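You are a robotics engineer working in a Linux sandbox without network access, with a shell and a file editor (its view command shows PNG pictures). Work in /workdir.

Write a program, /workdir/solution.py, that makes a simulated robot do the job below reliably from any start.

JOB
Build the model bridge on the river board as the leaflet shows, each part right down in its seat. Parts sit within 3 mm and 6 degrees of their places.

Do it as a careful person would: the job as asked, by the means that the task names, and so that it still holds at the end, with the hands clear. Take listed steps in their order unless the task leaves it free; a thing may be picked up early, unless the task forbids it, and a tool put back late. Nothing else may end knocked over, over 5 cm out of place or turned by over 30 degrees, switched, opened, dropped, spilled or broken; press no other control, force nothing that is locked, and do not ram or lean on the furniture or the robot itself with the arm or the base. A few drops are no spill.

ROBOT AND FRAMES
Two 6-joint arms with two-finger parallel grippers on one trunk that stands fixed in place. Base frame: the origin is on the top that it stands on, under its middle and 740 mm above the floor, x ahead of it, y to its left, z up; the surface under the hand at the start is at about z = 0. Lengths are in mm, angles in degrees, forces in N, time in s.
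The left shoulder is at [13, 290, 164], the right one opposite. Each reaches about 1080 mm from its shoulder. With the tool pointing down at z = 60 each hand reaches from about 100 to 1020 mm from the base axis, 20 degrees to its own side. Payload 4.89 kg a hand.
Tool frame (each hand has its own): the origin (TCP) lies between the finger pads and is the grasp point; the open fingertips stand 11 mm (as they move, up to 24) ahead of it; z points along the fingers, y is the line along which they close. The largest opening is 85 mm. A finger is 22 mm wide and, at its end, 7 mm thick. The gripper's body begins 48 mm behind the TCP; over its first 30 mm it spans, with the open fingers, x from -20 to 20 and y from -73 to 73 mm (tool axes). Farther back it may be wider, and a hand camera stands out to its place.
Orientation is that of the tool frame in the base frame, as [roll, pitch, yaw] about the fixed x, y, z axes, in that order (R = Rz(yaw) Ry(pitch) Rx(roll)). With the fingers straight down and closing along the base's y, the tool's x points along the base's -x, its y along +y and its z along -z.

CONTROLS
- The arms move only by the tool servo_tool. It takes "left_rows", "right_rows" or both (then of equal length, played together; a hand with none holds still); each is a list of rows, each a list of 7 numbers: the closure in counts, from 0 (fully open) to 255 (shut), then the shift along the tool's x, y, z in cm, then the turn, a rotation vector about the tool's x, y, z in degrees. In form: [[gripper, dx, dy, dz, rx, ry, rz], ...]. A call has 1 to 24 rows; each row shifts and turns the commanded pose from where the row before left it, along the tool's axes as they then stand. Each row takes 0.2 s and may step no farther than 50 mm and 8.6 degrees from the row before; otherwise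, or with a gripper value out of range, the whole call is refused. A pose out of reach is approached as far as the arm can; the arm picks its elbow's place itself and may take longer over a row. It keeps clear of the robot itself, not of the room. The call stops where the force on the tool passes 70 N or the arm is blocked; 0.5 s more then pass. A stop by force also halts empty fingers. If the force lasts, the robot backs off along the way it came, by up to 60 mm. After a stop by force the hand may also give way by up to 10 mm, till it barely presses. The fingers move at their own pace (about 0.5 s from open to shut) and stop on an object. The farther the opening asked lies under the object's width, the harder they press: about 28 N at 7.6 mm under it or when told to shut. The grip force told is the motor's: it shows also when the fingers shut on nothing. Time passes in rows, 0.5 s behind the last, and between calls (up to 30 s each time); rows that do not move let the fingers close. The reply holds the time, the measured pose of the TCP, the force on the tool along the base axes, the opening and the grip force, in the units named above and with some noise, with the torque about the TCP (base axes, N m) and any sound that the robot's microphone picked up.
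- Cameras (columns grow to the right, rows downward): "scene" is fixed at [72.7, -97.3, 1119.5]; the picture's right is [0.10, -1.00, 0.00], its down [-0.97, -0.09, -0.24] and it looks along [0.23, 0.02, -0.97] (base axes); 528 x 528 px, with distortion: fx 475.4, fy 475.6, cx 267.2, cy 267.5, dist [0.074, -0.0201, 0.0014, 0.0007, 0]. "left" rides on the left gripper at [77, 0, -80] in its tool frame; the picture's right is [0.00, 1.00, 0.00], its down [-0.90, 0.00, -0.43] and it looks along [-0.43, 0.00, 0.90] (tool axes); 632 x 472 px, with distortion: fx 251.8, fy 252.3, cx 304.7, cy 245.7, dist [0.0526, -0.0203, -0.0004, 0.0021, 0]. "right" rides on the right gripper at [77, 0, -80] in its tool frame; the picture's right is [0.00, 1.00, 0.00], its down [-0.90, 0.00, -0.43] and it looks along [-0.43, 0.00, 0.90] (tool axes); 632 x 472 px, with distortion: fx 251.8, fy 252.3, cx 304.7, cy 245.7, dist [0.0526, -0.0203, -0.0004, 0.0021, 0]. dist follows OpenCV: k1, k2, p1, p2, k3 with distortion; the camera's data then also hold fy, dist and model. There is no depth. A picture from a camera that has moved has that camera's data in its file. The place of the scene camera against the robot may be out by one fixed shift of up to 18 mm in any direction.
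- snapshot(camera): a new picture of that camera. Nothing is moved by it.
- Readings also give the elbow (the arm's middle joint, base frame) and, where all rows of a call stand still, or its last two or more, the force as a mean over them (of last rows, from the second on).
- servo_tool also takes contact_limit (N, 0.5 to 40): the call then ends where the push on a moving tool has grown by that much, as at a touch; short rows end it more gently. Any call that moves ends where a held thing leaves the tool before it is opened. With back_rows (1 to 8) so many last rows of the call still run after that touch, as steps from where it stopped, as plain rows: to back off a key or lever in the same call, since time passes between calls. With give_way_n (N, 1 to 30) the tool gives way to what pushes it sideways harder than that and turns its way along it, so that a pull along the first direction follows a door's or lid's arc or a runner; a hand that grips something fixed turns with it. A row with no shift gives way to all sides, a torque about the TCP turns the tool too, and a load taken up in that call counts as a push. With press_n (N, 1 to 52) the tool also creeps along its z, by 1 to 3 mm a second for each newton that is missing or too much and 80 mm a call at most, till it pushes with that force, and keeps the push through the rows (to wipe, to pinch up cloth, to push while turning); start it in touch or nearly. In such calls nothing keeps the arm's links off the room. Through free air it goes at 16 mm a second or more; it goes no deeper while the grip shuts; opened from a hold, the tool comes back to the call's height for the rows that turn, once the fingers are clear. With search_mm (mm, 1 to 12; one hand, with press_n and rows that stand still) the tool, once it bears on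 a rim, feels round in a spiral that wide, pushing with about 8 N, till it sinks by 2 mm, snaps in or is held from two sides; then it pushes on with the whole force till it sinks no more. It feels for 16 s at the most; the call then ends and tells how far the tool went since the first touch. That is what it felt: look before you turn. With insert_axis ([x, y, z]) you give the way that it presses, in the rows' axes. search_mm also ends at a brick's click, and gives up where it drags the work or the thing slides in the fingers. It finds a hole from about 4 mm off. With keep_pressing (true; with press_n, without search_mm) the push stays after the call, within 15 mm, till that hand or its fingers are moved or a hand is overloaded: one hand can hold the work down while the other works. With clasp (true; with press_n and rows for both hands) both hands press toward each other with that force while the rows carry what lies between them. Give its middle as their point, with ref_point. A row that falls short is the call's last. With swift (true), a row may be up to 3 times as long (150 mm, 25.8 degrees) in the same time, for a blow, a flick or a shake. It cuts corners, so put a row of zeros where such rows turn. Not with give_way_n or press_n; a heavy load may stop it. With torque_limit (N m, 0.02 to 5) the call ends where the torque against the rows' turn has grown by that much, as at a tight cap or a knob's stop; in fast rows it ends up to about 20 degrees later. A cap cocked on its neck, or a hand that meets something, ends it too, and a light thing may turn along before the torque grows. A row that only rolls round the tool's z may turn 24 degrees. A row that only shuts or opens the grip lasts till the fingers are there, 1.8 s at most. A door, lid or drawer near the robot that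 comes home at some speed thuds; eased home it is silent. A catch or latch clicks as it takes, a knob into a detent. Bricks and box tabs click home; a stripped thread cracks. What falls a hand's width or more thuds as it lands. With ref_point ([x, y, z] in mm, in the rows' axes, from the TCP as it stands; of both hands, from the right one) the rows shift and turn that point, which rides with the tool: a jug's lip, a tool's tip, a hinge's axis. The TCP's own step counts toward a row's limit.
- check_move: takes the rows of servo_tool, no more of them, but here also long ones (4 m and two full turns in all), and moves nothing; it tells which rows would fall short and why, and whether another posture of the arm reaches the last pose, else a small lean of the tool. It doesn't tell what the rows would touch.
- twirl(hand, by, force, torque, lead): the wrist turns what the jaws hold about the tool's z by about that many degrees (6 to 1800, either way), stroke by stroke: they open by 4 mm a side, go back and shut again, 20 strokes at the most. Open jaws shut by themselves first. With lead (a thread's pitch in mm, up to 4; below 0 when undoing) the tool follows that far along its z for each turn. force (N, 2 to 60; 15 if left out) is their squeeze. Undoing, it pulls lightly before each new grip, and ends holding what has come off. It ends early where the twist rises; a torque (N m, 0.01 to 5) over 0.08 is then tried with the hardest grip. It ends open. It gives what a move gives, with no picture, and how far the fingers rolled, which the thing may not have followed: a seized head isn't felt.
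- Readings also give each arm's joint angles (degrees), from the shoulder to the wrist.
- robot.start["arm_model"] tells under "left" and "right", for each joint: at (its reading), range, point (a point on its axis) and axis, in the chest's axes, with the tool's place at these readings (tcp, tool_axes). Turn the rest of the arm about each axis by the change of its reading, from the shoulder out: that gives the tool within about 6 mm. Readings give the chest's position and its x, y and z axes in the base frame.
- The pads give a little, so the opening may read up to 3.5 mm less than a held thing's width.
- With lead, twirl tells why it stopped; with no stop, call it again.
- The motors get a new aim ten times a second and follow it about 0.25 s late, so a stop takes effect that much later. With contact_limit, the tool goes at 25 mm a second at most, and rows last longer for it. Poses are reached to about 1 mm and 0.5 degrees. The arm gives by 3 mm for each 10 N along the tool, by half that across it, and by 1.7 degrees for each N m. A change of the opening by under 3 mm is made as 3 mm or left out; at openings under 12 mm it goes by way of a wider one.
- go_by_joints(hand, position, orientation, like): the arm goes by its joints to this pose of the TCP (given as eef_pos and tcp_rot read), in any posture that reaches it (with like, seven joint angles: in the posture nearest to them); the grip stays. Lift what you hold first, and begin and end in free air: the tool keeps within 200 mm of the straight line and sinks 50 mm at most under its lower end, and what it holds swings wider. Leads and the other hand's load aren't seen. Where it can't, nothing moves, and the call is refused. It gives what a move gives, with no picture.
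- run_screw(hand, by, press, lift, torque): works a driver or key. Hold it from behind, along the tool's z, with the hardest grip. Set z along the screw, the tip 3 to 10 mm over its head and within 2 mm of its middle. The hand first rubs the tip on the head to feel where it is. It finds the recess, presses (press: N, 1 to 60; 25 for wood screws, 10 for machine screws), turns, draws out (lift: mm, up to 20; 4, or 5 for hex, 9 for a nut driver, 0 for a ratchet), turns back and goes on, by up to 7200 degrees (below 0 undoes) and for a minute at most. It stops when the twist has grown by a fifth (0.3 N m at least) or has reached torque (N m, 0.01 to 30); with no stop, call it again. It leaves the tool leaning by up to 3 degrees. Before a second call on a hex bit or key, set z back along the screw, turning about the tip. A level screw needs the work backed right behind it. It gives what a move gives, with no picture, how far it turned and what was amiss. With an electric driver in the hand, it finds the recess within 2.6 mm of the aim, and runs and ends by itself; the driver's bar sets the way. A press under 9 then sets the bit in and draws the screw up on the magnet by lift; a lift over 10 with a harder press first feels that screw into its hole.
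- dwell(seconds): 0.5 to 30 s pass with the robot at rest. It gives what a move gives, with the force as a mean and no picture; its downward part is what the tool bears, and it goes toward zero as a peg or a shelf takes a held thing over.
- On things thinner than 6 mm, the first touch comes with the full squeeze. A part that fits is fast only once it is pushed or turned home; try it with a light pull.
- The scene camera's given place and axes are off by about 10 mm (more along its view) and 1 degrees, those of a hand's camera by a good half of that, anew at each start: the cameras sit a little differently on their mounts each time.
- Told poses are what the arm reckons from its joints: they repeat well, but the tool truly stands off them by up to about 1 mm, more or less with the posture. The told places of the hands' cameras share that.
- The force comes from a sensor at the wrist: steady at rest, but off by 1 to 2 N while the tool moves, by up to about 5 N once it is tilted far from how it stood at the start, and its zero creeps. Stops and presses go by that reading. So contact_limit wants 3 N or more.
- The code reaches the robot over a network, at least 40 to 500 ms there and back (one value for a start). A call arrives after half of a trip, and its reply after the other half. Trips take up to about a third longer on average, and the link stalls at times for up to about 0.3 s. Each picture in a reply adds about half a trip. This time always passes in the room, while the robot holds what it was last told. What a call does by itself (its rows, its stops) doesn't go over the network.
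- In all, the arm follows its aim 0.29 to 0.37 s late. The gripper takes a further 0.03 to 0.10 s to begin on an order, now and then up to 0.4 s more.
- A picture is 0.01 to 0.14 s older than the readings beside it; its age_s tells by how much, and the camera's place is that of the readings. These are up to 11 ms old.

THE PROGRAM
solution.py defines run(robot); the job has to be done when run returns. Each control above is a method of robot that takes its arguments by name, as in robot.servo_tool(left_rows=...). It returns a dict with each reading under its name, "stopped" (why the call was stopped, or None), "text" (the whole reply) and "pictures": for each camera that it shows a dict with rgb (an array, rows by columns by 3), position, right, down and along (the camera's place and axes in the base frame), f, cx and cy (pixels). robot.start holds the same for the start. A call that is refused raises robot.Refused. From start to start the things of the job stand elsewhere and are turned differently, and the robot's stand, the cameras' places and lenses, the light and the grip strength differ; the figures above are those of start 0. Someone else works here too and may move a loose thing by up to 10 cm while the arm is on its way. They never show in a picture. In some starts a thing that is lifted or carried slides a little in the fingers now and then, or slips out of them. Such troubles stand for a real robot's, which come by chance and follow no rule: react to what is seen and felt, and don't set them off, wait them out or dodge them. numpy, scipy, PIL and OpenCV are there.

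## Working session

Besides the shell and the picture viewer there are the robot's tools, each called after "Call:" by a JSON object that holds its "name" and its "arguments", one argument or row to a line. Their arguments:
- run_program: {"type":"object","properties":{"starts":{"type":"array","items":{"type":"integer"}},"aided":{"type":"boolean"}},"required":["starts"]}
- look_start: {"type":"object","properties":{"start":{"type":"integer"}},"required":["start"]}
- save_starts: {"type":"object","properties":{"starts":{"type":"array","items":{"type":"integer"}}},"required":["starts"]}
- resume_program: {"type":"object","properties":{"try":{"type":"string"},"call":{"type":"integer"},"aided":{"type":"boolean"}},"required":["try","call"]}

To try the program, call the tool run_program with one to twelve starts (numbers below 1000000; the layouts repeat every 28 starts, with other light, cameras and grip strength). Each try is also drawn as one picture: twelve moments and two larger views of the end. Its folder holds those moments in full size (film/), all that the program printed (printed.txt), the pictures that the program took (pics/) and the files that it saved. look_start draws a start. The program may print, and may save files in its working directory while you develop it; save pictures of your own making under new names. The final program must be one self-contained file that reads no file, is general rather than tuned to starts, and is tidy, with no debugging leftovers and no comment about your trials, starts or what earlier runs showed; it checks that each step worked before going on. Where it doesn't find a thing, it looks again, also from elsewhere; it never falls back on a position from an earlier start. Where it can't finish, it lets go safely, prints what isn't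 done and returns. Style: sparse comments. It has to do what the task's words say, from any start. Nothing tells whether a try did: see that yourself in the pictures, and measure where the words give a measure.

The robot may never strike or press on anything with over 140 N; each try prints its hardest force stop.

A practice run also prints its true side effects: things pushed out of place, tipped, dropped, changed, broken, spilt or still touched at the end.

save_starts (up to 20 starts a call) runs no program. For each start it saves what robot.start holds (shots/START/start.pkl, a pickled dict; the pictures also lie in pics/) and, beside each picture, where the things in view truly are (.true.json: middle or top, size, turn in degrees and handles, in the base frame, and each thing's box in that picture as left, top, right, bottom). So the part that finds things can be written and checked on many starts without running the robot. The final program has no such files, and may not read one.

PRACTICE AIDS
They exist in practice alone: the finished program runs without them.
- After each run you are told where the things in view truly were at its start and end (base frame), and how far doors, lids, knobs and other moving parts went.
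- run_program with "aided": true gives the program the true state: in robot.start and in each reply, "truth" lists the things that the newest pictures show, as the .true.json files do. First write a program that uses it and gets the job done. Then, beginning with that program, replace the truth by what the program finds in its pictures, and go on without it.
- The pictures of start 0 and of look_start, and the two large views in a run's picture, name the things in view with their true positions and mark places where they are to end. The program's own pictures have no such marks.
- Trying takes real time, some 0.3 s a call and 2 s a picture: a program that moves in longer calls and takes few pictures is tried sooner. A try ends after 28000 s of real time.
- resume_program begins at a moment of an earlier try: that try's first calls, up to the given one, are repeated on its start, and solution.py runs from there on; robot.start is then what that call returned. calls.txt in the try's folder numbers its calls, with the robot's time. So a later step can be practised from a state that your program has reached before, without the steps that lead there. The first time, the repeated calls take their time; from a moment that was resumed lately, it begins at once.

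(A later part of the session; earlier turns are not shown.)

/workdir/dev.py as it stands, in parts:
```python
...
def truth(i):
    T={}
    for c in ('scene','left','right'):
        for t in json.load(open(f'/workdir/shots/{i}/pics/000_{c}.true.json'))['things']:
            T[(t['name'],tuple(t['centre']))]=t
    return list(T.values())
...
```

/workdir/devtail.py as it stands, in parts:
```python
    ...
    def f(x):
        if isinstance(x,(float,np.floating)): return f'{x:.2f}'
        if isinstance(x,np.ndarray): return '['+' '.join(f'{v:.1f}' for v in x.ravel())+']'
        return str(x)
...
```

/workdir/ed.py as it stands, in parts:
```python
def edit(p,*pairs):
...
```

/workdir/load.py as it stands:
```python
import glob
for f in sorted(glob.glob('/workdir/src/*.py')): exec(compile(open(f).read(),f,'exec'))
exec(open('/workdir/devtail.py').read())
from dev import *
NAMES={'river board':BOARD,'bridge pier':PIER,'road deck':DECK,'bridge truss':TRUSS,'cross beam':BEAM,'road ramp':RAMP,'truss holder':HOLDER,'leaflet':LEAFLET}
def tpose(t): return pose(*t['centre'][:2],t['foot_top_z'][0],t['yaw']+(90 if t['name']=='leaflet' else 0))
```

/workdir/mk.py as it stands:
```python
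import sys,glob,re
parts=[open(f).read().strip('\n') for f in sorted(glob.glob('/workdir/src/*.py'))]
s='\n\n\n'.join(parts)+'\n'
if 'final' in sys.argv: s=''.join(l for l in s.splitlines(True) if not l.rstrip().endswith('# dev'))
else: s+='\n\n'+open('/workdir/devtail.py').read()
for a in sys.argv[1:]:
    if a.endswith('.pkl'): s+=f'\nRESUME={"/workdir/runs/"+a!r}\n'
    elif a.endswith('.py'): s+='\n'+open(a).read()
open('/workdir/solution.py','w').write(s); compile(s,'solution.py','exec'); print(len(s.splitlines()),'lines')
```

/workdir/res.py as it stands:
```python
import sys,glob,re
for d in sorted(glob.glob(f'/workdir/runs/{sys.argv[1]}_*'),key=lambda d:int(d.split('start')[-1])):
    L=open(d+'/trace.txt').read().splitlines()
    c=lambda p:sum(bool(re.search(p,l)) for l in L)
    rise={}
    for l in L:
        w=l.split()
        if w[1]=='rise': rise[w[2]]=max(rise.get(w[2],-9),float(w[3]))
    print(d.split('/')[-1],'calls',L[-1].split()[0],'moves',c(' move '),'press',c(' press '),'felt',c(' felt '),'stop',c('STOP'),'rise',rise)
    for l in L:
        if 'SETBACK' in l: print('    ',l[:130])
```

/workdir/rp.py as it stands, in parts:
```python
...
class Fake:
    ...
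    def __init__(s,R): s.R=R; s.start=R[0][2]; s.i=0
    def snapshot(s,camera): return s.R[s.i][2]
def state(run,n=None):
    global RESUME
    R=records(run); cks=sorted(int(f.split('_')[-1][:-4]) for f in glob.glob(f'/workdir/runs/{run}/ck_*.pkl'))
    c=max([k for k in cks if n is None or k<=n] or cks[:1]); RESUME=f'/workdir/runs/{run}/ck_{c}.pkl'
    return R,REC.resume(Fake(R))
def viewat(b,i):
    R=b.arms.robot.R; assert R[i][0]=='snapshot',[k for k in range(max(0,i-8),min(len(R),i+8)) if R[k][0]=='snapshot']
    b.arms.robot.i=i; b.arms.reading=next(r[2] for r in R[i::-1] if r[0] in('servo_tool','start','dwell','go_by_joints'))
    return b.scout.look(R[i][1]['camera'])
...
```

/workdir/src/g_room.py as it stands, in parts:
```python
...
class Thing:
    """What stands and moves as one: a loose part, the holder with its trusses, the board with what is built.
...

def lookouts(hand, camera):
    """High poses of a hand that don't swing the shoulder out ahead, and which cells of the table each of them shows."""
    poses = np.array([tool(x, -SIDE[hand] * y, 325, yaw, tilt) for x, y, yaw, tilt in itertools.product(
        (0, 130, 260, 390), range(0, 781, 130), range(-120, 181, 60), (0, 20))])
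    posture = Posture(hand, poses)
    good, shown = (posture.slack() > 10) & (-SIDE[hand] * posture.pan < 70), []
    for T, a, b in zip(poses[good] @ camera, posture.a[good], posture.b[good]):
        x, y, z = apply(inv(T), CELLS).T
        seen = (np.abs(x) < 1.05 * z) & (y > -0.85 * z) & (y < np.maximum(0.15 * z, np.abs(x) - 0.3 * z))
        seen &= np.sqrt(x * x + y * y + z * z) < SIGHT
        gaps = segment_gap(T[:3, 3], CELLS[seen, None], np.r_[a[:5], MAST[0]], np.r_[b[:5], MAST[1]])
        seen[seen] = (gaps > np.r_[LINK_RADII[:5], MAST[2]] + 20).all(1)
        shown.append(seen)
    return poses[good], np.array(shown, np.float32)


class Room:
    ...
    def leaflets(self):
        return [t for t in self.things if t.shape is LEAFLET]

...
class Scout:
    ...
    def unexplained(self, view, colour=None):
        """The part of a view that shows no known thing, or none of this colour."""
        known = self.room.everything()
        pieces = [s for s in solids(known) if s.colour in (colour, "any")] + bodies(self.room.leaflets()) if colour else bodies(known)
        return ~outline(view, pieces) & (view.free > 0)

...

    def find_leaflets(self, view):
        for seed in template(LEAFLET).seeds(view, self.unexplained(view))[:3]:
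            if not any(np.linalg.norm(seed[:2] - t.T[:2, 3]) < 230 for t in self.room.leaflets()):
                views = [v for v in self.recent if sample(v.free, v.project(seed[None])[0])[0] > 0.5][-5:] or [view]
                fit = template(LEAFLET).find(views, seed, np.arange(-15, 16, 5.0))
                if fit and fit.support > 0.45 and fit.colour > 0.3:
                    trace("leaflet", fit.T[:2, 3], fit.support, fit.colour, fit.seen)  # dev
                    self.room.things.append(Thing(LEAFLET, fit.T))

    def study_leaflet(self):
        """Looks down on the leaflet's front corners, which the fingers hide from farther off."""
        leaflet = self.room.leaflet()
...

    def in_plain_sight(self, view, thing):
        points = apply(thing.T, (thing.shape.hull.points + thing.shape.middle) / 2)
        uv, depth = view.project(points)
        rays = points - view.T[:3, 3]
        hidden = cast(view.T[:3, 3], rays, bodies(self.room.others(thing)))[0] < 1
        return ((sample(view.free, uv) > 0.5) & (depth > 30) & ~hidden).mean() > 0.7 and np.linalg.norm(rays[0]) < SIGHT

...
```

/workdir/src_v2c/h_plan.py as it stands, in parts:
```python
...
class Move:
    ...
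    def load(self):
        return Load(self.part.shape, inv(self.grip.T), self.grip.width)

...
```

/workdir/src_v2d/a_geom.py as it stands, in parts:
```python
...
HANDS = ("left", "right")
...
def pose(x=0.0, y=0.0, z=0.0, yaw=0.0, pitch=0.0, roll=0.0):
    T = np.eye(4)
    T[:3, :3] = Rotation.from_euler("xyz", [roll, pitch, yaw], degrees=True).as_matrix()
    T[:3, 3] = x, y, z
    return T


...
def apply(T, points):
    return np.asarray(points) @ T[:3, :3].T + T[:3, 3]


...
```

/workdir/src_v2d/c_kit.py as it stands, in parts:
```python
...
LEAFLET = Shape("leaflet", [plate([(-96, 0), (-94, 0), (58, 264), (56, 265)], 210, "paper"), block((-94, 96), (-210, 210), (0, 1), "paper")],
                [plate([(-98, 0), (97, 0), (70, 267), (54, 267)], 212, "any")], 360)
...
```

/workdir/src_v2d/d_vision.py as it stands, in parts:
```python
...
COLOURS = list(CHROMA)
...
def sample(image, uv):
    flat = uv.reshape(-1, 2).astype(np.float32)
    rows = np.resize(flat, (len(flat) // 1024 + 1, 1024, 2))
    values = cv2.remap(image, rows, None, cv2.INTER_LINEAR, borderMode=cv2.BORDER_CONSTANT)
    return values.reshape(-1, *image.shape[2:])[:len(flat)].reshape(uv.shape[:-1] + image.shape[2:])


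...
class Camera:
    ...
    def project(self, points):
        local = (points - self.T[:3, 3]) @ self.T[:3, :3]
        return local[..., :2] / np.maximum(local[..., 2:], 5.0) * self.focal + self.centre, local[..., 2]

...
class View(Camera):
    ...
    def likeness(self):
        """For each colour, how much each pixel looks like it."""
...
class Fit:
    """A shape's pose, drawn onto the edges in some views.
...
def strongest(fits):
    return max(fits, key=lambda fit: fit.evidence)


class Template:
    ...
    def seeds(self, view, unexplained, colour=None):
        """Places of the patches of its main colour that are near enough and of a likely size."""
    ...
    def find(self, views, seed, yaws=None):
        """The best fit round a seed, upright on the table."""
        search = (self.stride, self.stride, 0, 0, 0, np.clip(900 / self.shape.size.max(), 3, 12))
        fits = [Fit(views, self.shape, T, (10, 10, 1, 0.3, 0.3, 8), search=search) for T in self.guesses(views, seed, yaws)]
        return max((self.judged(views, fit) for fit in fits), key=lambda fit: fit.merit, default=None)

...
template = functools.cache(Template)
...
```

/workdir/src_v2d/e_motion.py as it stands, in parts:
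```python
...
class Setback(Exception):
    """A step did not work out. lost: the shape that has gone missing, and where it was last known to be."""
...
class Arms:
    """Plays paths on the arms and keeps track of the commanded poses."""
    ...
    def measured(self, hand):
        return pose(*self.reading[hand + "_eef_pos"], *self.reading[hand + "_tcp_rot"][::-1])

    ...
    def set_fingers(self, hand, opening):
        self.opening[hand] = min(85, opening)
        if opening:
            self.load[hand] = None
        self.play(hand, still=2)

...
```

View /workdir/t.png

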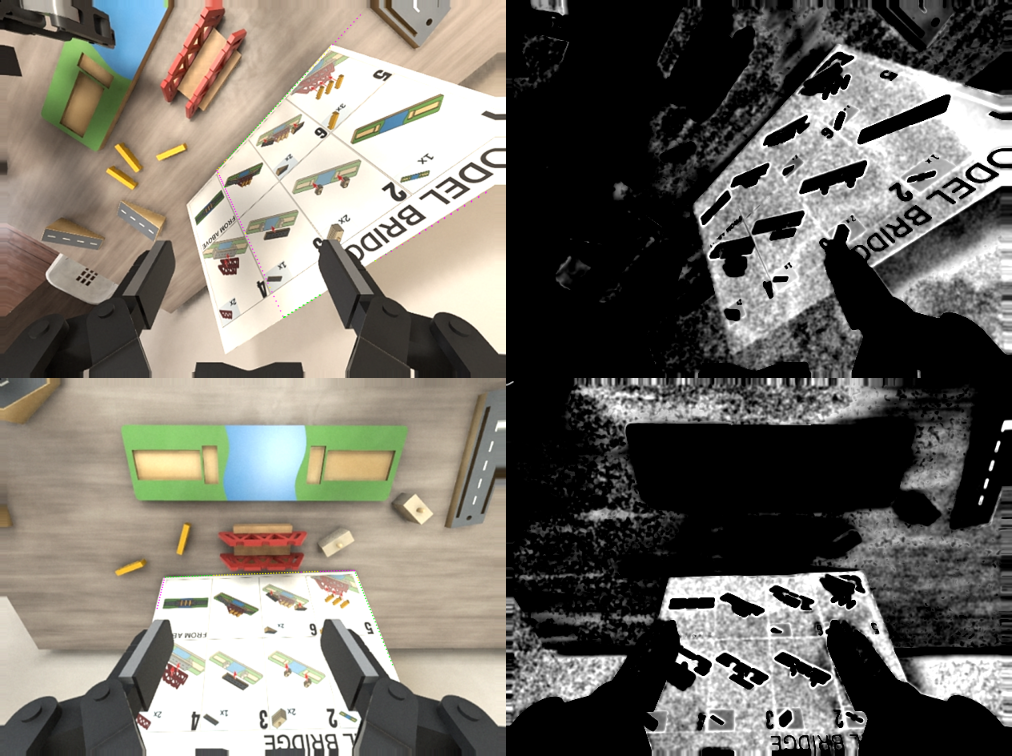

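```bash
cd /workdir && export OMP_NUM_THREADS=1 OPENBLAS_NUM_THREADS=1 && cat > lf.py <<'E'
exec(open('rp.py').read())
import sys
def centred(views,T):
    offsets=np.arange(-380,381,4)
    strip=apply(T,[[(0.58*z-96,y,z) for z in range(4,40,6)] for y in offsets])
    paper=seen=0
    for view in views:
        uv,depth=view.project(strip)
        free=sample(view.free,uv)*(depth>50)
        paper+=free*sample(view.likeness[COLOURS.index('paper')].astype(np.float32),uv); seen+=free
    profile=((paper+0.1)/(seen+0.25)).max(1)
    y=offsets[np.convolve(profile,np.ones(105),'same').argmax()]
    inside=np.abs(offsets-y)<210
    return T@pose(y=y),profile[inside].mean(),profile[~inside].mean()
runs=[d[5:] for d in sorted(glob.glob('runs/0*')) if int(d[5:8]) in (20,25,29,30,31)][int(sys.argv[1])::2]
for run in runs:
    s=int(run.split('start')[-1]); tr=[t['centre'][:2] for t in truth(s%28) if t['name']=='leaflet']+[[608,-383]]*(s%28==26)
    cks=sorted(int(f.split('_')[-1][:-4]) for f in glob.glob(f'/workdir/runs/{run}/ck_*.pkl') if 'ck_0' not in f)
    R,b=state(run,cks[0])
    err=lambda T:min((T[:2,3]-t for t in tr),key=np.linalg.norm).round()
    vs=[viewat(b,i) for i in range(min(cks[0]+1,40)) if R[i][0]=='snapshot']
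    b.room.things=[]; o=[]
    for k,view in enumerate(vs):
        for seed in template(LEAFLET).seeds(view,b.scout.unexplained(view))[:3]:
            if any(np.linalg.norm(seed[:2]-t.T[:2,3])<230 for t in b.room.things): continue
            views=[v for v in vs if sample(v.free,v.project(seed[None])[0])[0]>0.5][-5:] or [view]
            fit=template(LEAFLET).find(views,seed,np.arange(-15,16,5.0))
            if fit:
                T,i,u=centred(vs,fit.T); ok=fit.support>0.4 and i-u>0.25
                o.append(f"{k}:{err(T)} s{fit.support:.2f} c{fit.colour:.2f} {i:.2f}/{u:.2f}{'' if ok else ' no'}")
                if ok: b.room.things.append(Thing(LEAFLET,T))
    print(run[4:],' | '.join(o),flush=True)
E
(python lf.py 0 > a.txt & python lf.py 1 > b.txt; wait); cat a.txt b.txt | cut -c1-220
```

```text
start28 0:[10.  5.] s0.57 c0.70 0.84/0.18 | 9:[-11. 887.] s0.83 c0.73 0.86/0.22
start32 0:[ 2. -4.] s0.60 c0.70 0.84/0.27
start34 0:[3. 3.] s0.47 c0.68 0.91/0.10 | 9:[-11. 813.] s0.75 c0.59 0.88/0.33 | 9:[-11. 812.] s0.76 c0.59 0.88/0.33 | 10:[  30. -767.] s0.08 c0.41 0.42/0.12 no | 10:[ 227. -236.] s0.44 c0.32 0.84/0.52
start36 0:[-1.  2.] s0.80 c0.64 0.93/0.13 | 9:[  8. 824.] s0.86 c0.34 0.79/0.32 | 10:[  10. -778.] s0.10 c0.40 0.40/0.19 no | 10:[267. -63.] s0.18 c0.39 0.90/0.52 no
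start39 0:[ 3. -5.] s0.94 c0.69 0.97/0.16
start32 0:[ 2. -3.] s0.59 c0.71 0.84/0.27
start35 0:[  3. -15.] s0.96 c0.67 0.88/0.25 | 0:[  58. -718.] s0.04 c0.20 0.46/0.17 no
start42 0:[ 3. -6.] s0.95 c0.75 0.92/0.15 | 5:[-474.  -29.] s0.19 c0.39 0.54/0.31 no | 6:[-473.  -37.] s0.17 c0.43 0.54/0.31 no
start54 0:[ 10. 947.] s0.21 c0.44 0.57/0.17 no | 0:[ 1. -1.] s0.75 c0.69 0.97/0.27
start58 0:[3. 3.] s0.81 c0.64 0.90/0.17
start61 0:[-0. -0.] s0.80 c0.64 0.85/0.24
start65 0:[ 3. -3.] s0.71 c0.74 0.90/0.17
start68 0:[ 1. -1.] s0.40 c0.62 0.85/0.20
start72 0:[1. 4.] s0.48 c0.65 0.95/0.11
start74 0:[ 4. -7.] s0.64 c0.58 0.80/0.27
start55 1:[-0.  0.] s0.19 c0.26 0.71/0.21 no | 10:[ 15. -10.] s0.31 c0.32 0.58/0.25 no
start59 0:[0. 1.] s0.69 c0.39 0.89/0.23 | 9:[185. 110.] s0.30 c0.18 0.74/0.55 no | 10:[ 238. -135.] s0.28 c0.38 0.78/0.52 no
start72 0:[-5. -2.] s0.66 c0.56 0.93/0.09
start31 0:[ 3. -0.] s0.97 c0.58 0.93/0.25
start33 0:[1. 1.] s0.79 c0.68 0.88/0.21 | 0:[ 35. 244.] s0.21 c0.28 0.51/0.32 no
start35 0:[  3. -15.] s0.97 c0.67 0.88/0.24 | 0:[  67. -708.] s0.03 c0.32 0.46/0.16 no
start38 0:[ 2. -2.] s0.79 c0.69 0.96/0.18 | 9:[  4. 884.] s0.83 c0.67 0.87/0.32 | 10:[ 50. -11.] s0.16 c0.28 0.78/0.16 no
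start40 0:[2. 3.] s0.71 c0.58 0.83/0.25
start34 0:[3. 2.] s0.48 c0.69 0.91/0.10 | 9:[ -9. 815.] s0.76 c0.58 0.88/0.33 | 9:[-10. 814.] s0.77 c0.57 0.88/0.33 | 10:[  42. -763.] s0.08 c0.45 0.53/0.17 no | 10:[ 227. -237.] s0.41 c0.32 0.84/0.52
start41 0:[238. 445.] s0.36 c0.56 0.83/0.52 no | 0:[ 3. -3.] s0.62 c0.52 0.94/0.22 | 0:[ -10. 1015.] s0.18 c0.29 0.40/0.12 no
start55 1:[13. -3.] s0.33 c0.29 0.62/0.25 no | 6:[ 1. -0.] s0.73 c0.35 0.73/0.20
start56 0:[-7. -0.] s0.62 c0.69 0.89/0.15 | 10:[-14. 875.] s0.49 c0.45 0.86/0.33
start59 0:[3. 1.] s0.96 c0.40 0.92/0.28
start64 0:[4. 1.] s0.72 c0.68 0.89/0.13 | 9:[2. 2.] s0.26 c0.47 0.89/0.07 no
start66 0:[ 1. -0.] s0.97 c0.65 0.96/0.17
start71 0:[ 9. -8.] s0.40 c0.45 0.79/0.17
start73 0:[-0. -2.] s0.77 c0.60 0.96/0.17 | 1:[299. 704.] s0.12 c0.12 0.49/0.39 no | 10:[  2. 800.] s0.85 c0.70 0.88/0.34
start33 0:[-9. -3.] s0.40 c0.63 0.79/0.17 no | 0:[ 34. 245.] s0.21 c0.26 0.48/0.32 no | 0:[ 143. -715.] s0.36 c0.19 0.58/0.50 no | 1:[-3.  2.] s0.65 c0.58 0.87/0.18 | 9:[ 180. -196.] s0.18 c0.31 0.91/0.76 no | 9:[ 179. -
start58 0:[-4. -1.] s0.74 c0.54 0.91/0.13 | 9:[219. -73.] s0.28 c0.53 0.93/0.29 no | 9:[232. -95.] s0.16 c0.52 0.92/0.23 no
start65 0:[-3. -0.] s0.69 c0.60 0.90/0.12
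```

```bash
cd /workdir && export OMP_NUM_THREADS=1 OPENBLAS_NUM_THREADS=1 && cp src_v2d/g_room.py src/g_room.py && cat > e1.py <<'E'
from ed import edit
edit('src/g_room.py',
 (("""    def find_leaflets(self, view):
""","""    def in_plain_sight("""),"""    def find_leaflets(self, view):
        for seed in template(LEAFLET).seeds(view, self.unexplained(view))[:3]:
            if not any(np.linalg.norm(seed[:2] - t.T[:2, 3]) < 230 for t in self.room.leaflets()):
                views = [v for v in self.recent if sample(v.free, v.project(seed[None])[0])[0] > 0.5][-5:] or [view]
                guesses = template(LEAFLET).guesses(views, seed, np.arange(-15, 16, 5.0))
                fit = strongest(leaflet_fit(self.recent, T) for T in guesses) if guesses else None
                if fit: trace("leaflet", fit.T[:2, 3], fit.support, fit.colour, 0.0)  # dev
                if fit and fit.support > 0.45 and fit.colour > 0.35 and fit.T[0, 3] < 720:
                    self.room.things.append(Thing(LEAFLET, fit.T))

"""),
 ("""def lookouts(hand, camera):
""","""def leaflet_fit(views, T):
    \"\"\"A leaflet's pose: the white along its foot tells how far aside it stands, its edges tell the rest.\"\"\"
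    offsets = np.arange(-380, 381, 4)
    strip = np.array([[(0.58 * z - 96, y, z) for z in range(4, 40, 6)] for y in offsets])
    for _ in range(2):
        paper, seen = 0.1, 0.25
        for view in views:
            uv, depth = view.project(apply(T, strip))
            free = sample(view.free, uv) * (depth > 50)
            paper, seen = paper + free * sample(view.likeness[COLOURS.index("paper")].astype(np.float32), uv), seen + free
        white = (paper / seen).max(1)
        aside = offsets[np.convolve(white, np.ones(105), "same").argmax()]
        fit = Fit(views, LEAFLET, T @ pose(y=aside), (10, 4, 1, 0.3, 0.3, 5), search=(16, 6, 0, 0, 0, 4))
        T, inside = fit.T, np.abs(offsets - aside) < 210
    fit.colour = white[inside].mean() - white[~inside].mean()
    return fit


def lookouts(hand, camera):
"""))
E
python e1.py; cat > lf.py <<'E'
exec(open('rp.py').read())
import sys
runs=[d[5:] for d in sorted(glob.glob('runs/0*')) if int(d[5:8]) in (20,25,29,30,31)][int(sys.argv[1])::2]
for run in runs:
    s=int(run.split('start')[-1]); tr=[t['centre'][:2] for t in truth(s%28) if t['name']=='leaflet']+[[608,-383]]*(s%28==26)
    cks=sorted(int(f.split('_')[-1][:-4]) for f in glob.glob(f'/workdir/runs/{run}/ck_*.pkl') if 'ck_0' not in f)
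    R,b=state(run,cks[0])
    err=lambda p:min((p-t for t in tr),key=np.linalg.norm).round()
    o=[]
    def trace(w,p,s,c,_): o.append(f"{k}:{err(p)} s{s:.2f} c{c:.2f}") if (s>.45 and c>.35 and p[0]<720) or abs(err(p)).max()<40 else None
    sn=[i for i in range(min(cks[0]+1,40)) if R[i][0]=='snapshot']; t0=time.time()
    vs=[viewat(b,i) for i in sn]; b.room.things=[]; b.scout.recent=vs
    for k,view in enumerate(vs): b.scout.find_leaflets(view)
    o.append(f'{time.time()-t0:.0f}s ||'); b.scout.mounts={h:np.eye(4) for h in HANDS}; b.room.things=[]; b.scout.recent=[]
    for k,i in enumerate(sn[:3]):
        b.scout.recent.append(viewat(b,i)); b.scout.find_leaflets(b.scout.recent[-1])
    print(run[4:],' '.join(o),flush=True)
E
(python lf.py 0 > a.txt & python lf.py 1 > b.txt; wait); cat a.txt b.txt | cut -c1-220
```

```text
start28 0:[-1.  0.] s0.64 c0.71 9:[-12. 885.] s0.86 c0.65 2s || 1:[6. 7.] s0.62 c0.50
start32 0:[ 3. -2.] s0.62 c0.54 1s || 0:[  1. -77.] s0.71 c0.49
start34 0:[-0.  0.] s0.62 c0.82 9:[-14. 810.] s0.74 c0.59 2s || 0:[ 0. -8.] s0.84 c0.45
start36 0:[-1.  2.] s0.69 c0.81 9:[  8. 854.] s0.82 c0.46 2s || 0:[ -3. -70.] s0.65 c0.48
start39 0:[ 0. -2.] s0.86 c0.82 1s || 0:[5. 9.] s0.92 c0.57
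start32 0:[ 3. -2.] s0.62 c0.54 1s || 0:[  1. -77.] s0.71 c0.50
start35 0:[-3.  3.] s0.80 c0.66 1s || 0:[  6. -50.] s0.70 c0.51
start42 0:[-1. -1.] s0.77 c0.81 2s || 0:[-3. -5.] s0.99 c0.53
start54 0:[-1.  0.] s0.85 c0.70 1s || 0:[ -0. 798.] s0.77 c0.44 0:[   7. -115.] s0.72 c0.44 1:[ 0. -2.] s0.67 c0.63
start58 0:[ 5. -4.] s0.63 c0.66 1s || 0:[ 7. -8.] s0.92 c0.52
start61 0:[-3. -0.] s0.64 c0.61 1s || 0:[-12.  -3.] s0.66 c0.51
start65 0:[3. 1.] s0.65 c0.76 1s || 0:[3. 2.] s0.77 c0.51
start68 0:[ 2. -4.] s0.58 c0.62 1s || 0:[-10. -31.] s0.31 c0.51 1:[ 4. -4.] s0.55 c0.57
start72 0:[-1. -0.] s0.65 c0.83 1s || 0:[ 4. -0.] s0.89 c0.54
start74 0:[-0.  0.] s0.56 c0.55 1s || 0:[-4. 30.] s0.38 c0.34 1:[-5. -9.] s0.52 c0.48
start55 1:[ 1. -1.] s0.74 c0.56 1s || 1:[-0.  2.] s0.84 c0.55
start59 0:[-1.  1.] s0.59 c0.66 2s || 0:[ 2. 21.] s0.74 c0.52
start72 0:[-3. -1.] s0.59 c0.84 1s || 0:[ 4. -0.] s0.89 c0.54
start31 0:[-1.  1.] s0.86 c0.69 1s || 0:[ 1. 11.] s0.91 c0.56
start33 0:[-0.  2.] s0.59 c0.69 0:[11. 26.] s0.14 c0.36 1s || 0:[ 1. -4.] s0.98 c0.60
start35 0:[-3.  2.] s0.81 c0.65 1s || 0:[  6. -50.] s0.70 c0.51
start38 0:[-2. -1.] s0.73 c0.80 9:[  5. 885.] s0.82 c0.55 10:[-2. -1.] s0.73 c0.81 2s || 0:[-2. -4.] s0.98 c0.52
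start40 0:[3. 3.] s0.58 c0.58 1s || 0:[-7. -4.] s0.58 c0.50
start34 0:[-0.  0.] s0.62 c0.68 9:[-10. 814.] s0.80 c0.55 2s || 0:[-1. -7.] s0.84 c0.45
start41 0:[-0. -1.] s0.76 c0.61 1s || 1:[-15.   5.] s0.80 c0.68
start55 1:[3. 1.] s0.59 c0.52 1s || 1:[-0.  2.] s0.84 c0.54
start56 0:[ 0. -1.] s0.75 c0.68 10:[-10. 882.] s0.89 c0.52 2s || 2:[-6. -2.] s0.80 c0.69
start59 0:[1. 3.] s0.86 c0.63 1s || 0:[ 2. 19.] s0.75 c0.53
start64 0:[-0.  0.] s0.73 c0.81 9:[2. 2.] s0.59 c0.78 1s || 1:[  4. -51.] s0.48 c0.67
start66 0:[-3. -1.] s0.87 c0.79 1s || 0:[ 4. -7.] s0.80 c0.56
start71 0:[-1. -1.] s0.60 c0.62 1s || 1:[-4.  5.] s0.36 c0.56 2:[-5.  6.] s0.23 c0.63
start73 0:[ 3. -1.] s0.66 c0.79 10:[ -0. 789.] s0.69 c0.53 1s || 0:[-0.  2.] s0.86 c0.42
start33 0:[-4.  1.] s0.57 c0.67 0:[12. 21.] s0.16 c0.42 2s || 0:[ 2. -4.] s0.98 c0.61
start58 0:[-4. -1.] s0.59 c0.77 2s || 0:[ 7. -8.] s0.92 c0.52
start65 0:[-3. -0.] s0.60 c0.75 1s || 0:[4. 3.] s0.75 c0.52
```

```bash
cd /workdir && python mk.py
```

```text
2279 lines
```

Call:
{"name": "run_program", "arguments": {
  "starts": [75,76,77,78,79,80,81]
}}

```text
start 75: the program ran to its end; ended at 489 s after 282 calls; force stops 0; side effects: none; picture: runs/032_start75/film.png
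truly, at the start (base frame, mm): river board middle [268.0, 54.0, 10.0], turned -97.0 degrees; bridge pier middle [410.0, 189.0, 23.0], turned -97.0 degrees; road ramp middle [525.0, -234.0, 24.0], turned -27.0 degrees; bridge pier middle [221.0, 333.0, 23.0], turned 89.0 degrees; road ramp middle [287.0, -423.0, 24.0], turned 180.0 degrees; road deck middle [224.0, 449.0, 7.0], turned 178.0 degrees; bridge truss middle [395.0, 18.0, 48.0], turned -89.0 degrees; bridge truss middle [439.0, 19.0, 48.0], turned -89.0 degrees; cross beam middle [310.0, -256.0, 10.0], turned -137.0 degrees; cross beam middle [410.0, -191.0, 10.0], turned -41.0 degrees; cross beam middle [402.0, -307.0, 10.0], turned 32.0 degrees; leaflet middle [596.0, 83.0, 133.0], turned -89.0 degrees; truss holder middle [417.0, 18.0, 13.0], turned -89.0 degrees
truly, at the end (base frame, mm): river board middle [268.0, 53.0, 10.0], turned -97.0 degrees; bridge pier middle [279.0, 141.0, 37.0], turned -97.0 degrees; road ramp middle [288.0, 211.0, 38.0], turned -97.0 degrees; bridge pier middle [258.0, -34.0, 37.0], turned 83.0 degrees; road ramp middle [249.0, -105.0, 38.0], turned 83.0 degrees; road deck middle [269.0, 54.0, 55.0], turned 83.0 degrees; bridge truss middle [247.0, 57.0, 89.0], turned -97.0 degrees; bridge truss middle [291.0, 52.0, 89.0], turned -97.0 degrees; cross beam middle [264.0, 13.0, 122.0], turned -97.0 degrees; cross beam middle [274.0, 96.0, 122.0], turned -97.0 degrees; cross beam middle [269.0, 54.0, 122.0], turned 83.0 degrees; truss holder middle [416.0, 18.0, 13.0], turned -89.0 degrees; leaflet middle [596.0, 83.0, 133.0], turned -89.0 degrees
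The bridge is built.

start 76: the program ran to its end; ended at 525 s after 337 calls; force stops 0; side effects: none; picture: runs/032_start76/film.png
truly, at the start (base frame, mm): river board middle [225.0, 70.0, 10.0], turned -90.0 degrees; bridge pier middle [89.0, 241.0, 23.0], turned -158.0 degrees; road ramp middle [420.0, -260.0, 24.0], turned -121.0 degrees; bridge pier middle [335.0, 329.0, 23.0], turned -41.0 degrees; road ramp middle [289.0, -325.0, 24.0], turned -107.0 degrees; road deck middle [424.0, 475.0, 7.0], turned 157.0 degrees; bridge truss middle [355.0, 74.0, 48.0], turned -110.0 degrees; bridge truss middle [396.0, 59.0, 48.0], turned -110.0 degrees; cross beam middle [401.0, 201.0, 10.0], turned 9.0 degrees; cross beam middle [87.0, -195.0, 10.0], turned -63.0 degrees; cross beam middle [374.0, -80.0, 10.0], turned 94.0 degrees; leaflet middle [546.0, 121.0, 133.0], turned -89.0 degrees; truss holder middle [375.0, 66.0, 13.0], turned -110.0 degrees
truly, at the end (base frame, mm): river board middle [226.0, 70.0, 10.0], turned -91.0 degrees; bridge pier middle [224.0, -19.0, 37.0], turned -91.0 degrees; road ramp middle [227.0, 229.0, 38.0], turned -91.0 degrees; bridge pier middle [227.0, 157.0, 37.0], turned -91.0 degrees; road ramp middle [224.0, -89.0, 38.0], turned 89.0 degrees; road deck middle [226.0, 70.0, 55.0], turned 89.0 degrees; bridge truss middle [248.0, 69.0, 89.0], turned -91.0 degrees; bridge truss middle [204.0, 69.0, 89.0], turned -91.0 degrees; cross beam middle [226.0, 111.0, 122.0], turned 89.0 degrees; cross beam middle [226.0, 69.0, 122.0], turned -91.0 degrees; cross beam middle [225.0, 27.0, 122.0], turned 89.0 degrees; truss holder middle [375.0, 66.0, 13.0], turned -110.0 degrees; leaflet middle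 [546.0, 121.0, 133.0], turned -89.0 degrees
the pier is no longer where it was
the ramp slipped out of the right hand
The bridge is built.

start 77: the program ran to its end; ended at 483 s after 306 calls; force stops 0; side effects: none; picture: runs/032_start77/film.png
truly, at the start (base frame, mm): river board middle [139.0, -3.0, 10.0], turned 93.0 degrees; road ramp middle [309.0, -269.0, 24.0], turned -123.0 degrees; bridge pier middle [280.0, 235.0, 23.0], turned 146.0 degrees; road ramp middle [493.0, -326.0, 24.0], turned 59.0 degrees; road deck middle [425.0, 375.0, 7.0], turned 128.0 degrees; bridge truss middle [351.0, -14.0, 48.0], turned -104.0 degrees; bridge truss middle [394.0, -25.0, 48.0], turned -104.0 degrees; cross beam middle [322.0, 127.0, 10.0], turned -65.0 degrees; cross beam middle [317.0, -153.0, 10.0], turned 171.0 degrees; cross beam middle [444.0, -422.0, 10.0], turned 76.0 degrees; leaflet middle [576.0, 1.0, 133.0], turned -92.0 degrees; truss holder middle [373.0, -19.0, 13.0], turned -104.0 degrees
truly, at the end (base frame, mm): river board middle [139.0, -3.0, 10.0], turned 93.0 degrees; bridge pier middle [144.0, -90.0, 37.0], turned -87.0 degrees; road ramp middle [130.0, 157.0, 38.0], turned -86.0 degrees; bridge pier middle [135.0, 85.0, 37.0], turned 93.0 degrees; road ramp middle [149.0, -162.0, 38.0], turned 93.0 degrees; road deck middle [139.0, -3.0, 55.0], turned 93.0 degrees; bridge truss middle [161.0, -2.0, 89.0], turned -87.0 degrees; bridge truss middle [118.0, -4.0, 89.0], turned -87.0 degrees; cross beam middle [137.0, 38.0, 122.0], turned -87.0 degrees; cross beam middle [140.0, -3.0, 122.0], turned 93.0 degrees; cross beam middle [142.0, -45.0, 122.0], turned 93.0 degrees; truss holder middle [373.0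, -19.0, 13.0], turned -104.0 degrees
The bridge is built.

start 78: the program ran to its end; ended at 499 s after 302 calls; force stops 0; side effects: none; picture: runs/032_start78/film.png
truly, at the start (base frame, mm): river board middle [216.0, 43.0, 10.0], turned -92.0 degrees; bridge pier middle [178.0, 355.0, 23.0], turned 85.0 degrees; road ramp middle [369.0, -176.0, 24.0], turned -18.0 degrees; bridge pier middle [443.0, 312.0, 23.0], turned -100.0 degrees; road ramp middle [197.0, -380.0, 24.0], turned 16.0 degrees; road deck middle [320.0, 468.0, 7.0], turned 22.0 degrees; bridge truss middle [346.0, 113.0, 48.0], turned -119.0 degrees; bridge truss middle [384.0, 91.0, 48.0], turned -119.0 degrees; cross beam middle [464.0, -304.0, 10.0], turned -177.0 degrees; cross beam middle [409.0, -32.0, 10.0], turned -162.0 degrees; cross beam middle [387.0, -252.0, 10.0], turned 66.0 degrees; leaflet middle [560.0, 63.0, 133.0], turned -91.0 degrees; truss holder middle [365.0, 102.0, 13.0], turned -119.0 degrees
truly, at the end (base frame, mm): river board middle [217.0, 44.0, 10.0], turned -92.0 degrees; bridge pier middle [214.0, -44.0, 37.0], turned 88.0 degrees; road ramp middle [211.0, -115.0, 38.0], turned 88.0 degrees; bridge pier middle [220.0, 132.0, 37.0], turned -92.0 degrees; road ramp middle [223.0, 204.0, 38.0], turned -92.0 degrees; road deck middle [217.0, 44.0, 55.0], turned 88.0 degrees; bridge truss middle [195.0, 44.0, 89.0], turned -92.0 degrees; bridge truss middle [239.0, 43.0, 89.0], turned -92.0 degrees; cross beam middle [217.0, 44.0, 122.0], turned -92.0 degrees; cross beam middle [219.0, 85.0, 122.0], turned -92.0 degrees; cross beam middle [215.0, 2.0, 122.0], turned 88.0 degrees; truss holder middle [365.0, 102.0, 13.0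], turned -119.0 degrees; leaflet middle [560.0, 63.0, 133.0], turned -91.0 degrees
the pier is no longer where it was
The bridge is built.

start 79: the program ran to its end; ended at 451 s after 277 calls; force stops 0; side effects: none; picture: runs/032_start79/film.png
truly, at the start (base frame, mm): river board middle [198.0, 103.0, 10.0], turned -91.0 degrees; bridge pier middle [279.0, 374.0, 23.0], turned 59.0 degrees; road ramp middle [373.0, -309.0, 24.0], turned -114.0 degrees; bridge pier middle [374.0, 379.0, 23.0], turned 57.0 degrees; road deck middle [377.0, 472.0, 7.0], turned -3.0 degrees; bridge truss middle [332.0, 175.0, 48.0], turned -92.0 degrees; bridge truss middle [376.0, 173.0, 48.0], turned -92.0 degrees; cross beam middle [306.0, -59.0, 10.0], turned 160.0 degrees; cross beam middle [470.0, -211.0, 10.0], turned 119.0 degrees; cross beam middle [276.0, -221.0, 10.0], turned -101.0 degrees; leaflet middle [552.0, 76.0, 133.0], turned -87.0 degrees; truss holder middle [354.0, 174.0, 13.0], turned -92.0 degrees
truly, at the end (base frame, mm): river board middle [199.0, 103.0, 10.0], turned -91.0 degrees; bridge pier middle [200.0, 191.0, 37.0], turned 89.0 degrees; road ramp middle [201.0, 263.0, 38.0], turned -91.0 degrees; bridge pier middle [198.0, 15.0, 37.0], turned 89.0 degrees; road ramp middle [196.0, -56.0, 38.0], turned 89.0 degrees; road deck middle [199.0, 103.0, 55.0], turned -91.0 degrees; bridge truss middle [177.0, 103.0, 89.0], turned -91.0 degrees; bridge truss middle [221.0, 102.0, 89.0], turned -91.0 degrees; cross beam middle [200.0, 144.0, 122.0], turned 89.0 degrees; cross beam middle [199.0, 102.0, 122.0], turned 89.0 degrees; cross beam middle [199.0, 61.0, 122.0], turned -91.0 degrees; truss holder middle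 [354.0, 174.0, 13.0], turned -92.0 degrees; leaflet middle [552.0, 76.0, 133.0], turned -87.0 degrees
The bridge is built.

start 80: the program ran to its end; ended at 495 s after 284 calls; force stops 0; side effects: none; picture: runs/032_start80/film.png
truly, at the start (base frame, mm): river board middle [275.0, 20.0, 10.0], turned -90.0 degrees; bridge pier middle [476.0, 396.0, 23.0], turned -12.0 degrees; road ramp middle [207.0, -300.0, 24.0], turned -177.0 degrees; bridge pier middle [325.0, 316.0, 23.0], turned 5.0 degrees; road ramp middle [235.0, -411.0, 24.0], turned 25.0 degrees; road deck middle [238.0, 411.0, 7.0], turned 10.0 degrees; bridge truss middle [402.0, -63.0, 48.0], turned -107.0 degrees; bridge truss middle [444.0, -76.0, 48.0], turned -107.0 degrees; cross beam middle [139.0, 22.0, 10.0], turned -70.0 degrees; cross beam middle [502.0, -320.0, 10.0], turned 11.0 degrees; cross beam middle [434.0, -222.0, 10.0], turned 83.0 degrees; truss holder middle [423.0, -70.0, 13.0], turned -107.0 degrees; leaflet middle [602.0, 41.0, 133.0], turned -92.0 degrees
truly, at the end (base frame, mm): river board middle [275.0, 21.0, 10.0], turned -90.0 degrees; bridge pier middle [276.0, -67.0, 37.0], turned -90.0 degrees; road ramp middle [276.0, 180.0, 38.0], turned -90.0 degrees; bridge pier middle [276.0, 109.0, 37.0], turned 90.0 degrees; road ramp middle [275.0, -139.0, 38.0], turned 90.0 degrees; road deck middle [276.0, 21.0, 55.0], turned 90.0 degrees; bridge truss middle [254.0, 21.0, 89.0], turned -90.0 degrees; bridge truss middle [298.0, 21.0, 89.0], turned -90.0 degrees; cross beam middle [277.0, 63.0, 122.0], turned -90.0 degrees; cross beam middle [276.0, 21.0, 122.0], turned 90.0 degrees; cross beam middle [276.0, -21.0, 122.0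], turned 90.0 degrees; truss holder middle [423.0, -70.0, 13.0], turned -107.0 degrees; leaflet middle [602.0, 41.0, 133.0], turned -92.0 degrees
The bridge is built.

start 81: the program ran to its end; ended at 518 s after 305 calls; force stops 0; side effects: none; picture: runs/032_start81/film.png
truly, at the start (base frame, mm): river board middle [274.0, 13.0, 10.0], turned -91.0 degrees; bridge pier middle [62.0, 183.0, 23.0], turned -45.0 degrees; bridge pier middle [220.0, 332.0, 23.0], turned -164.0 degrees; road ramp middle [301.0, -279.0, 24.0], turned -154.0 degrees; road deck middle [289.0, 489.0, 7.0], turned 4.0 degrees; bridge truss middle [398.0, 26.0, 48.0], turned -78.0 degrees; bridge truss middle [441.0, 35.0, 48.0], turned -78.0 degrees; cross beam middle [428.0, 208.0, 10.0], turned 3.0 degrees; cross beam middle [500.0, -205.0, 10.0], turned -12.0 degrees; cross beam middle [452.0, -242.0, 10.0], turned 159.0 degrees; leaflet middle [596.0, 107.0, 133.0], turned -90.0 degrees; truss holder middle [419.0, 30.0, 13.0], turned -78.0 degrees
truly, at the end (base frame, mm): river board middle [274.0, 15.0, 10.0], turned -92.0 degrees; bridge pier middle [276.0, 103.0, 37.0], turned -92.0 degrees; road ramp middle [278.0, 174.0, 38.0], turned -91.0 degrees; bridge pier middle [271.0, -73.0, 37.0], turned -92.0 degrees; road ramp middle [269.0, -145.0, 38.0], turned 88.0 degrees; road deck middle [274.0, 15.0, 55.0], turned 88.0 degrees; bridge truss middle [296.0, 15.0, 89.0], turned -92.0 degrees; bridge truss middle [252.0, 16.0, 89.0], turned -92.0 degrees; cross beam middle [275.0, 58.0, 122.0], turned 88.0 degrees; cross beam middle [274.0, 16.0, 122.0], turned -91.0 degrees; cross beam middle [272.0, -26.0, 122.0], turned 88.0 degrees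; truss holder middle [419.0, 30.0, 13.0], turned -78.0 degrees; leaflet middle [596.0, 107.0, 133.0], turned -90.0 degrees
the pier is no longer where it was
The bridge is built.
```

```bash
cd /workdir; python res.py 032
```

```text
032_start75 calls #280 moves 10 press 10 felt 1 stop 0 rise {'pier': 1.02, 'deck': 0.33, 'truss': 1.33, 'beam': 1.6, 'ramp': 1.21}
032_start76 calls #336 moves 13 press 10 felt 2 stop 1 rise {'pier': 1.08, 'deck': 0.15, 'truss': 0.06, 'beam': 2.2, 'ramp': 1.54}
     #36 SETBACK the pier is no longer where it was 51.50 [335.6 328.6 23.8]
     #255 SETBACK the ramp slipped out of the right hand 395.80 [393.4 -232.6 52.1]
032_start77 calls #305 moves 12 press 11 felt 2 stop 0 rise {'pier': 1.12, 'deck': 0.42, 'truss': 1.96, 'beam': 1.61, 'ramp': 2.89}
032_start78 calls #301 moves 11 press 11 felt 2 stop 0 rise {'pier': 0.64, 'deck': 0.24, 'truss': 1.11, 'beam': 1.53, 'ramp': 2.25}
     #41 SETBACK the pier is no longer where it was 56.60 [441.6 312.0 23.3]
032_start79 calls #276 moves 10 press 10 felt 0 stop 0 rise {'pier': 0.8, 'deck': 0.22, 'truss': 1.69, 'beam': 3.11, 'ramp': 3.38}
032_start80 calls #283 moves 10 press 11 felt 2 stop 0 rise {'pier': 0.54, 'deck': 0.18, 'truss': -0.11, 'beam': 1.62, 'ramp': 2.37}
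032_start81 calls #304 moves 11 press 11 felt 3 stop 0 rise {'pier': 0.9, 'deck': 0.32, 'truss': 0.56, 'beam': 1.88, 'ramp': 2.01}
     #36 SETBACK the pier is no longer where it was 51.50 [61.5 182.3 22.8]
```

```bash
cd /workdir && cp -r src src_v2e && cat > tr_drop.py <<'E'
DROP=dict(pier=1,deck=1,truss=0,beam=1,ramp=2)
def TRIAL(b,hand,when):
    arms=b.arms; load=arms.load[hand]
    if not hasattr(b,'left'): b.left=dict(DROP); b.rng=np.random.default_rng(int(abs(b.room.site.T[0,3])*1000)); b.last=None
    if b.left[load.shape.name]==0 or b.last==(len(b.room.built)): return
    b.left[load.shape.name]-=1; b.last=len(b.room.built); f=b.rng.uniform(0.1,1.0)
    def play(h,poses=(),still=0,**o):
        if h==hand and arms.load[h] and still==2 and len(poses)>2:
            del arms.play
            arms.play(h,list(poses)[:max(1,round(f*len(poses)))],still=1)
            T=arms.measured(h)@load.T; arms.set_fingers(h,load.width+9); arms.play(h,still=3)
            raise Setback(f"the {load.shape.name} slipped (test, {f:.2f})",(load.shape,apply(T,load.shape.middle)))
        return Arms.play(arms,h,poses,still,**o)
    arms.play=play
E
python mk.py tr_drop.py
```

```text
2294 lines
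```

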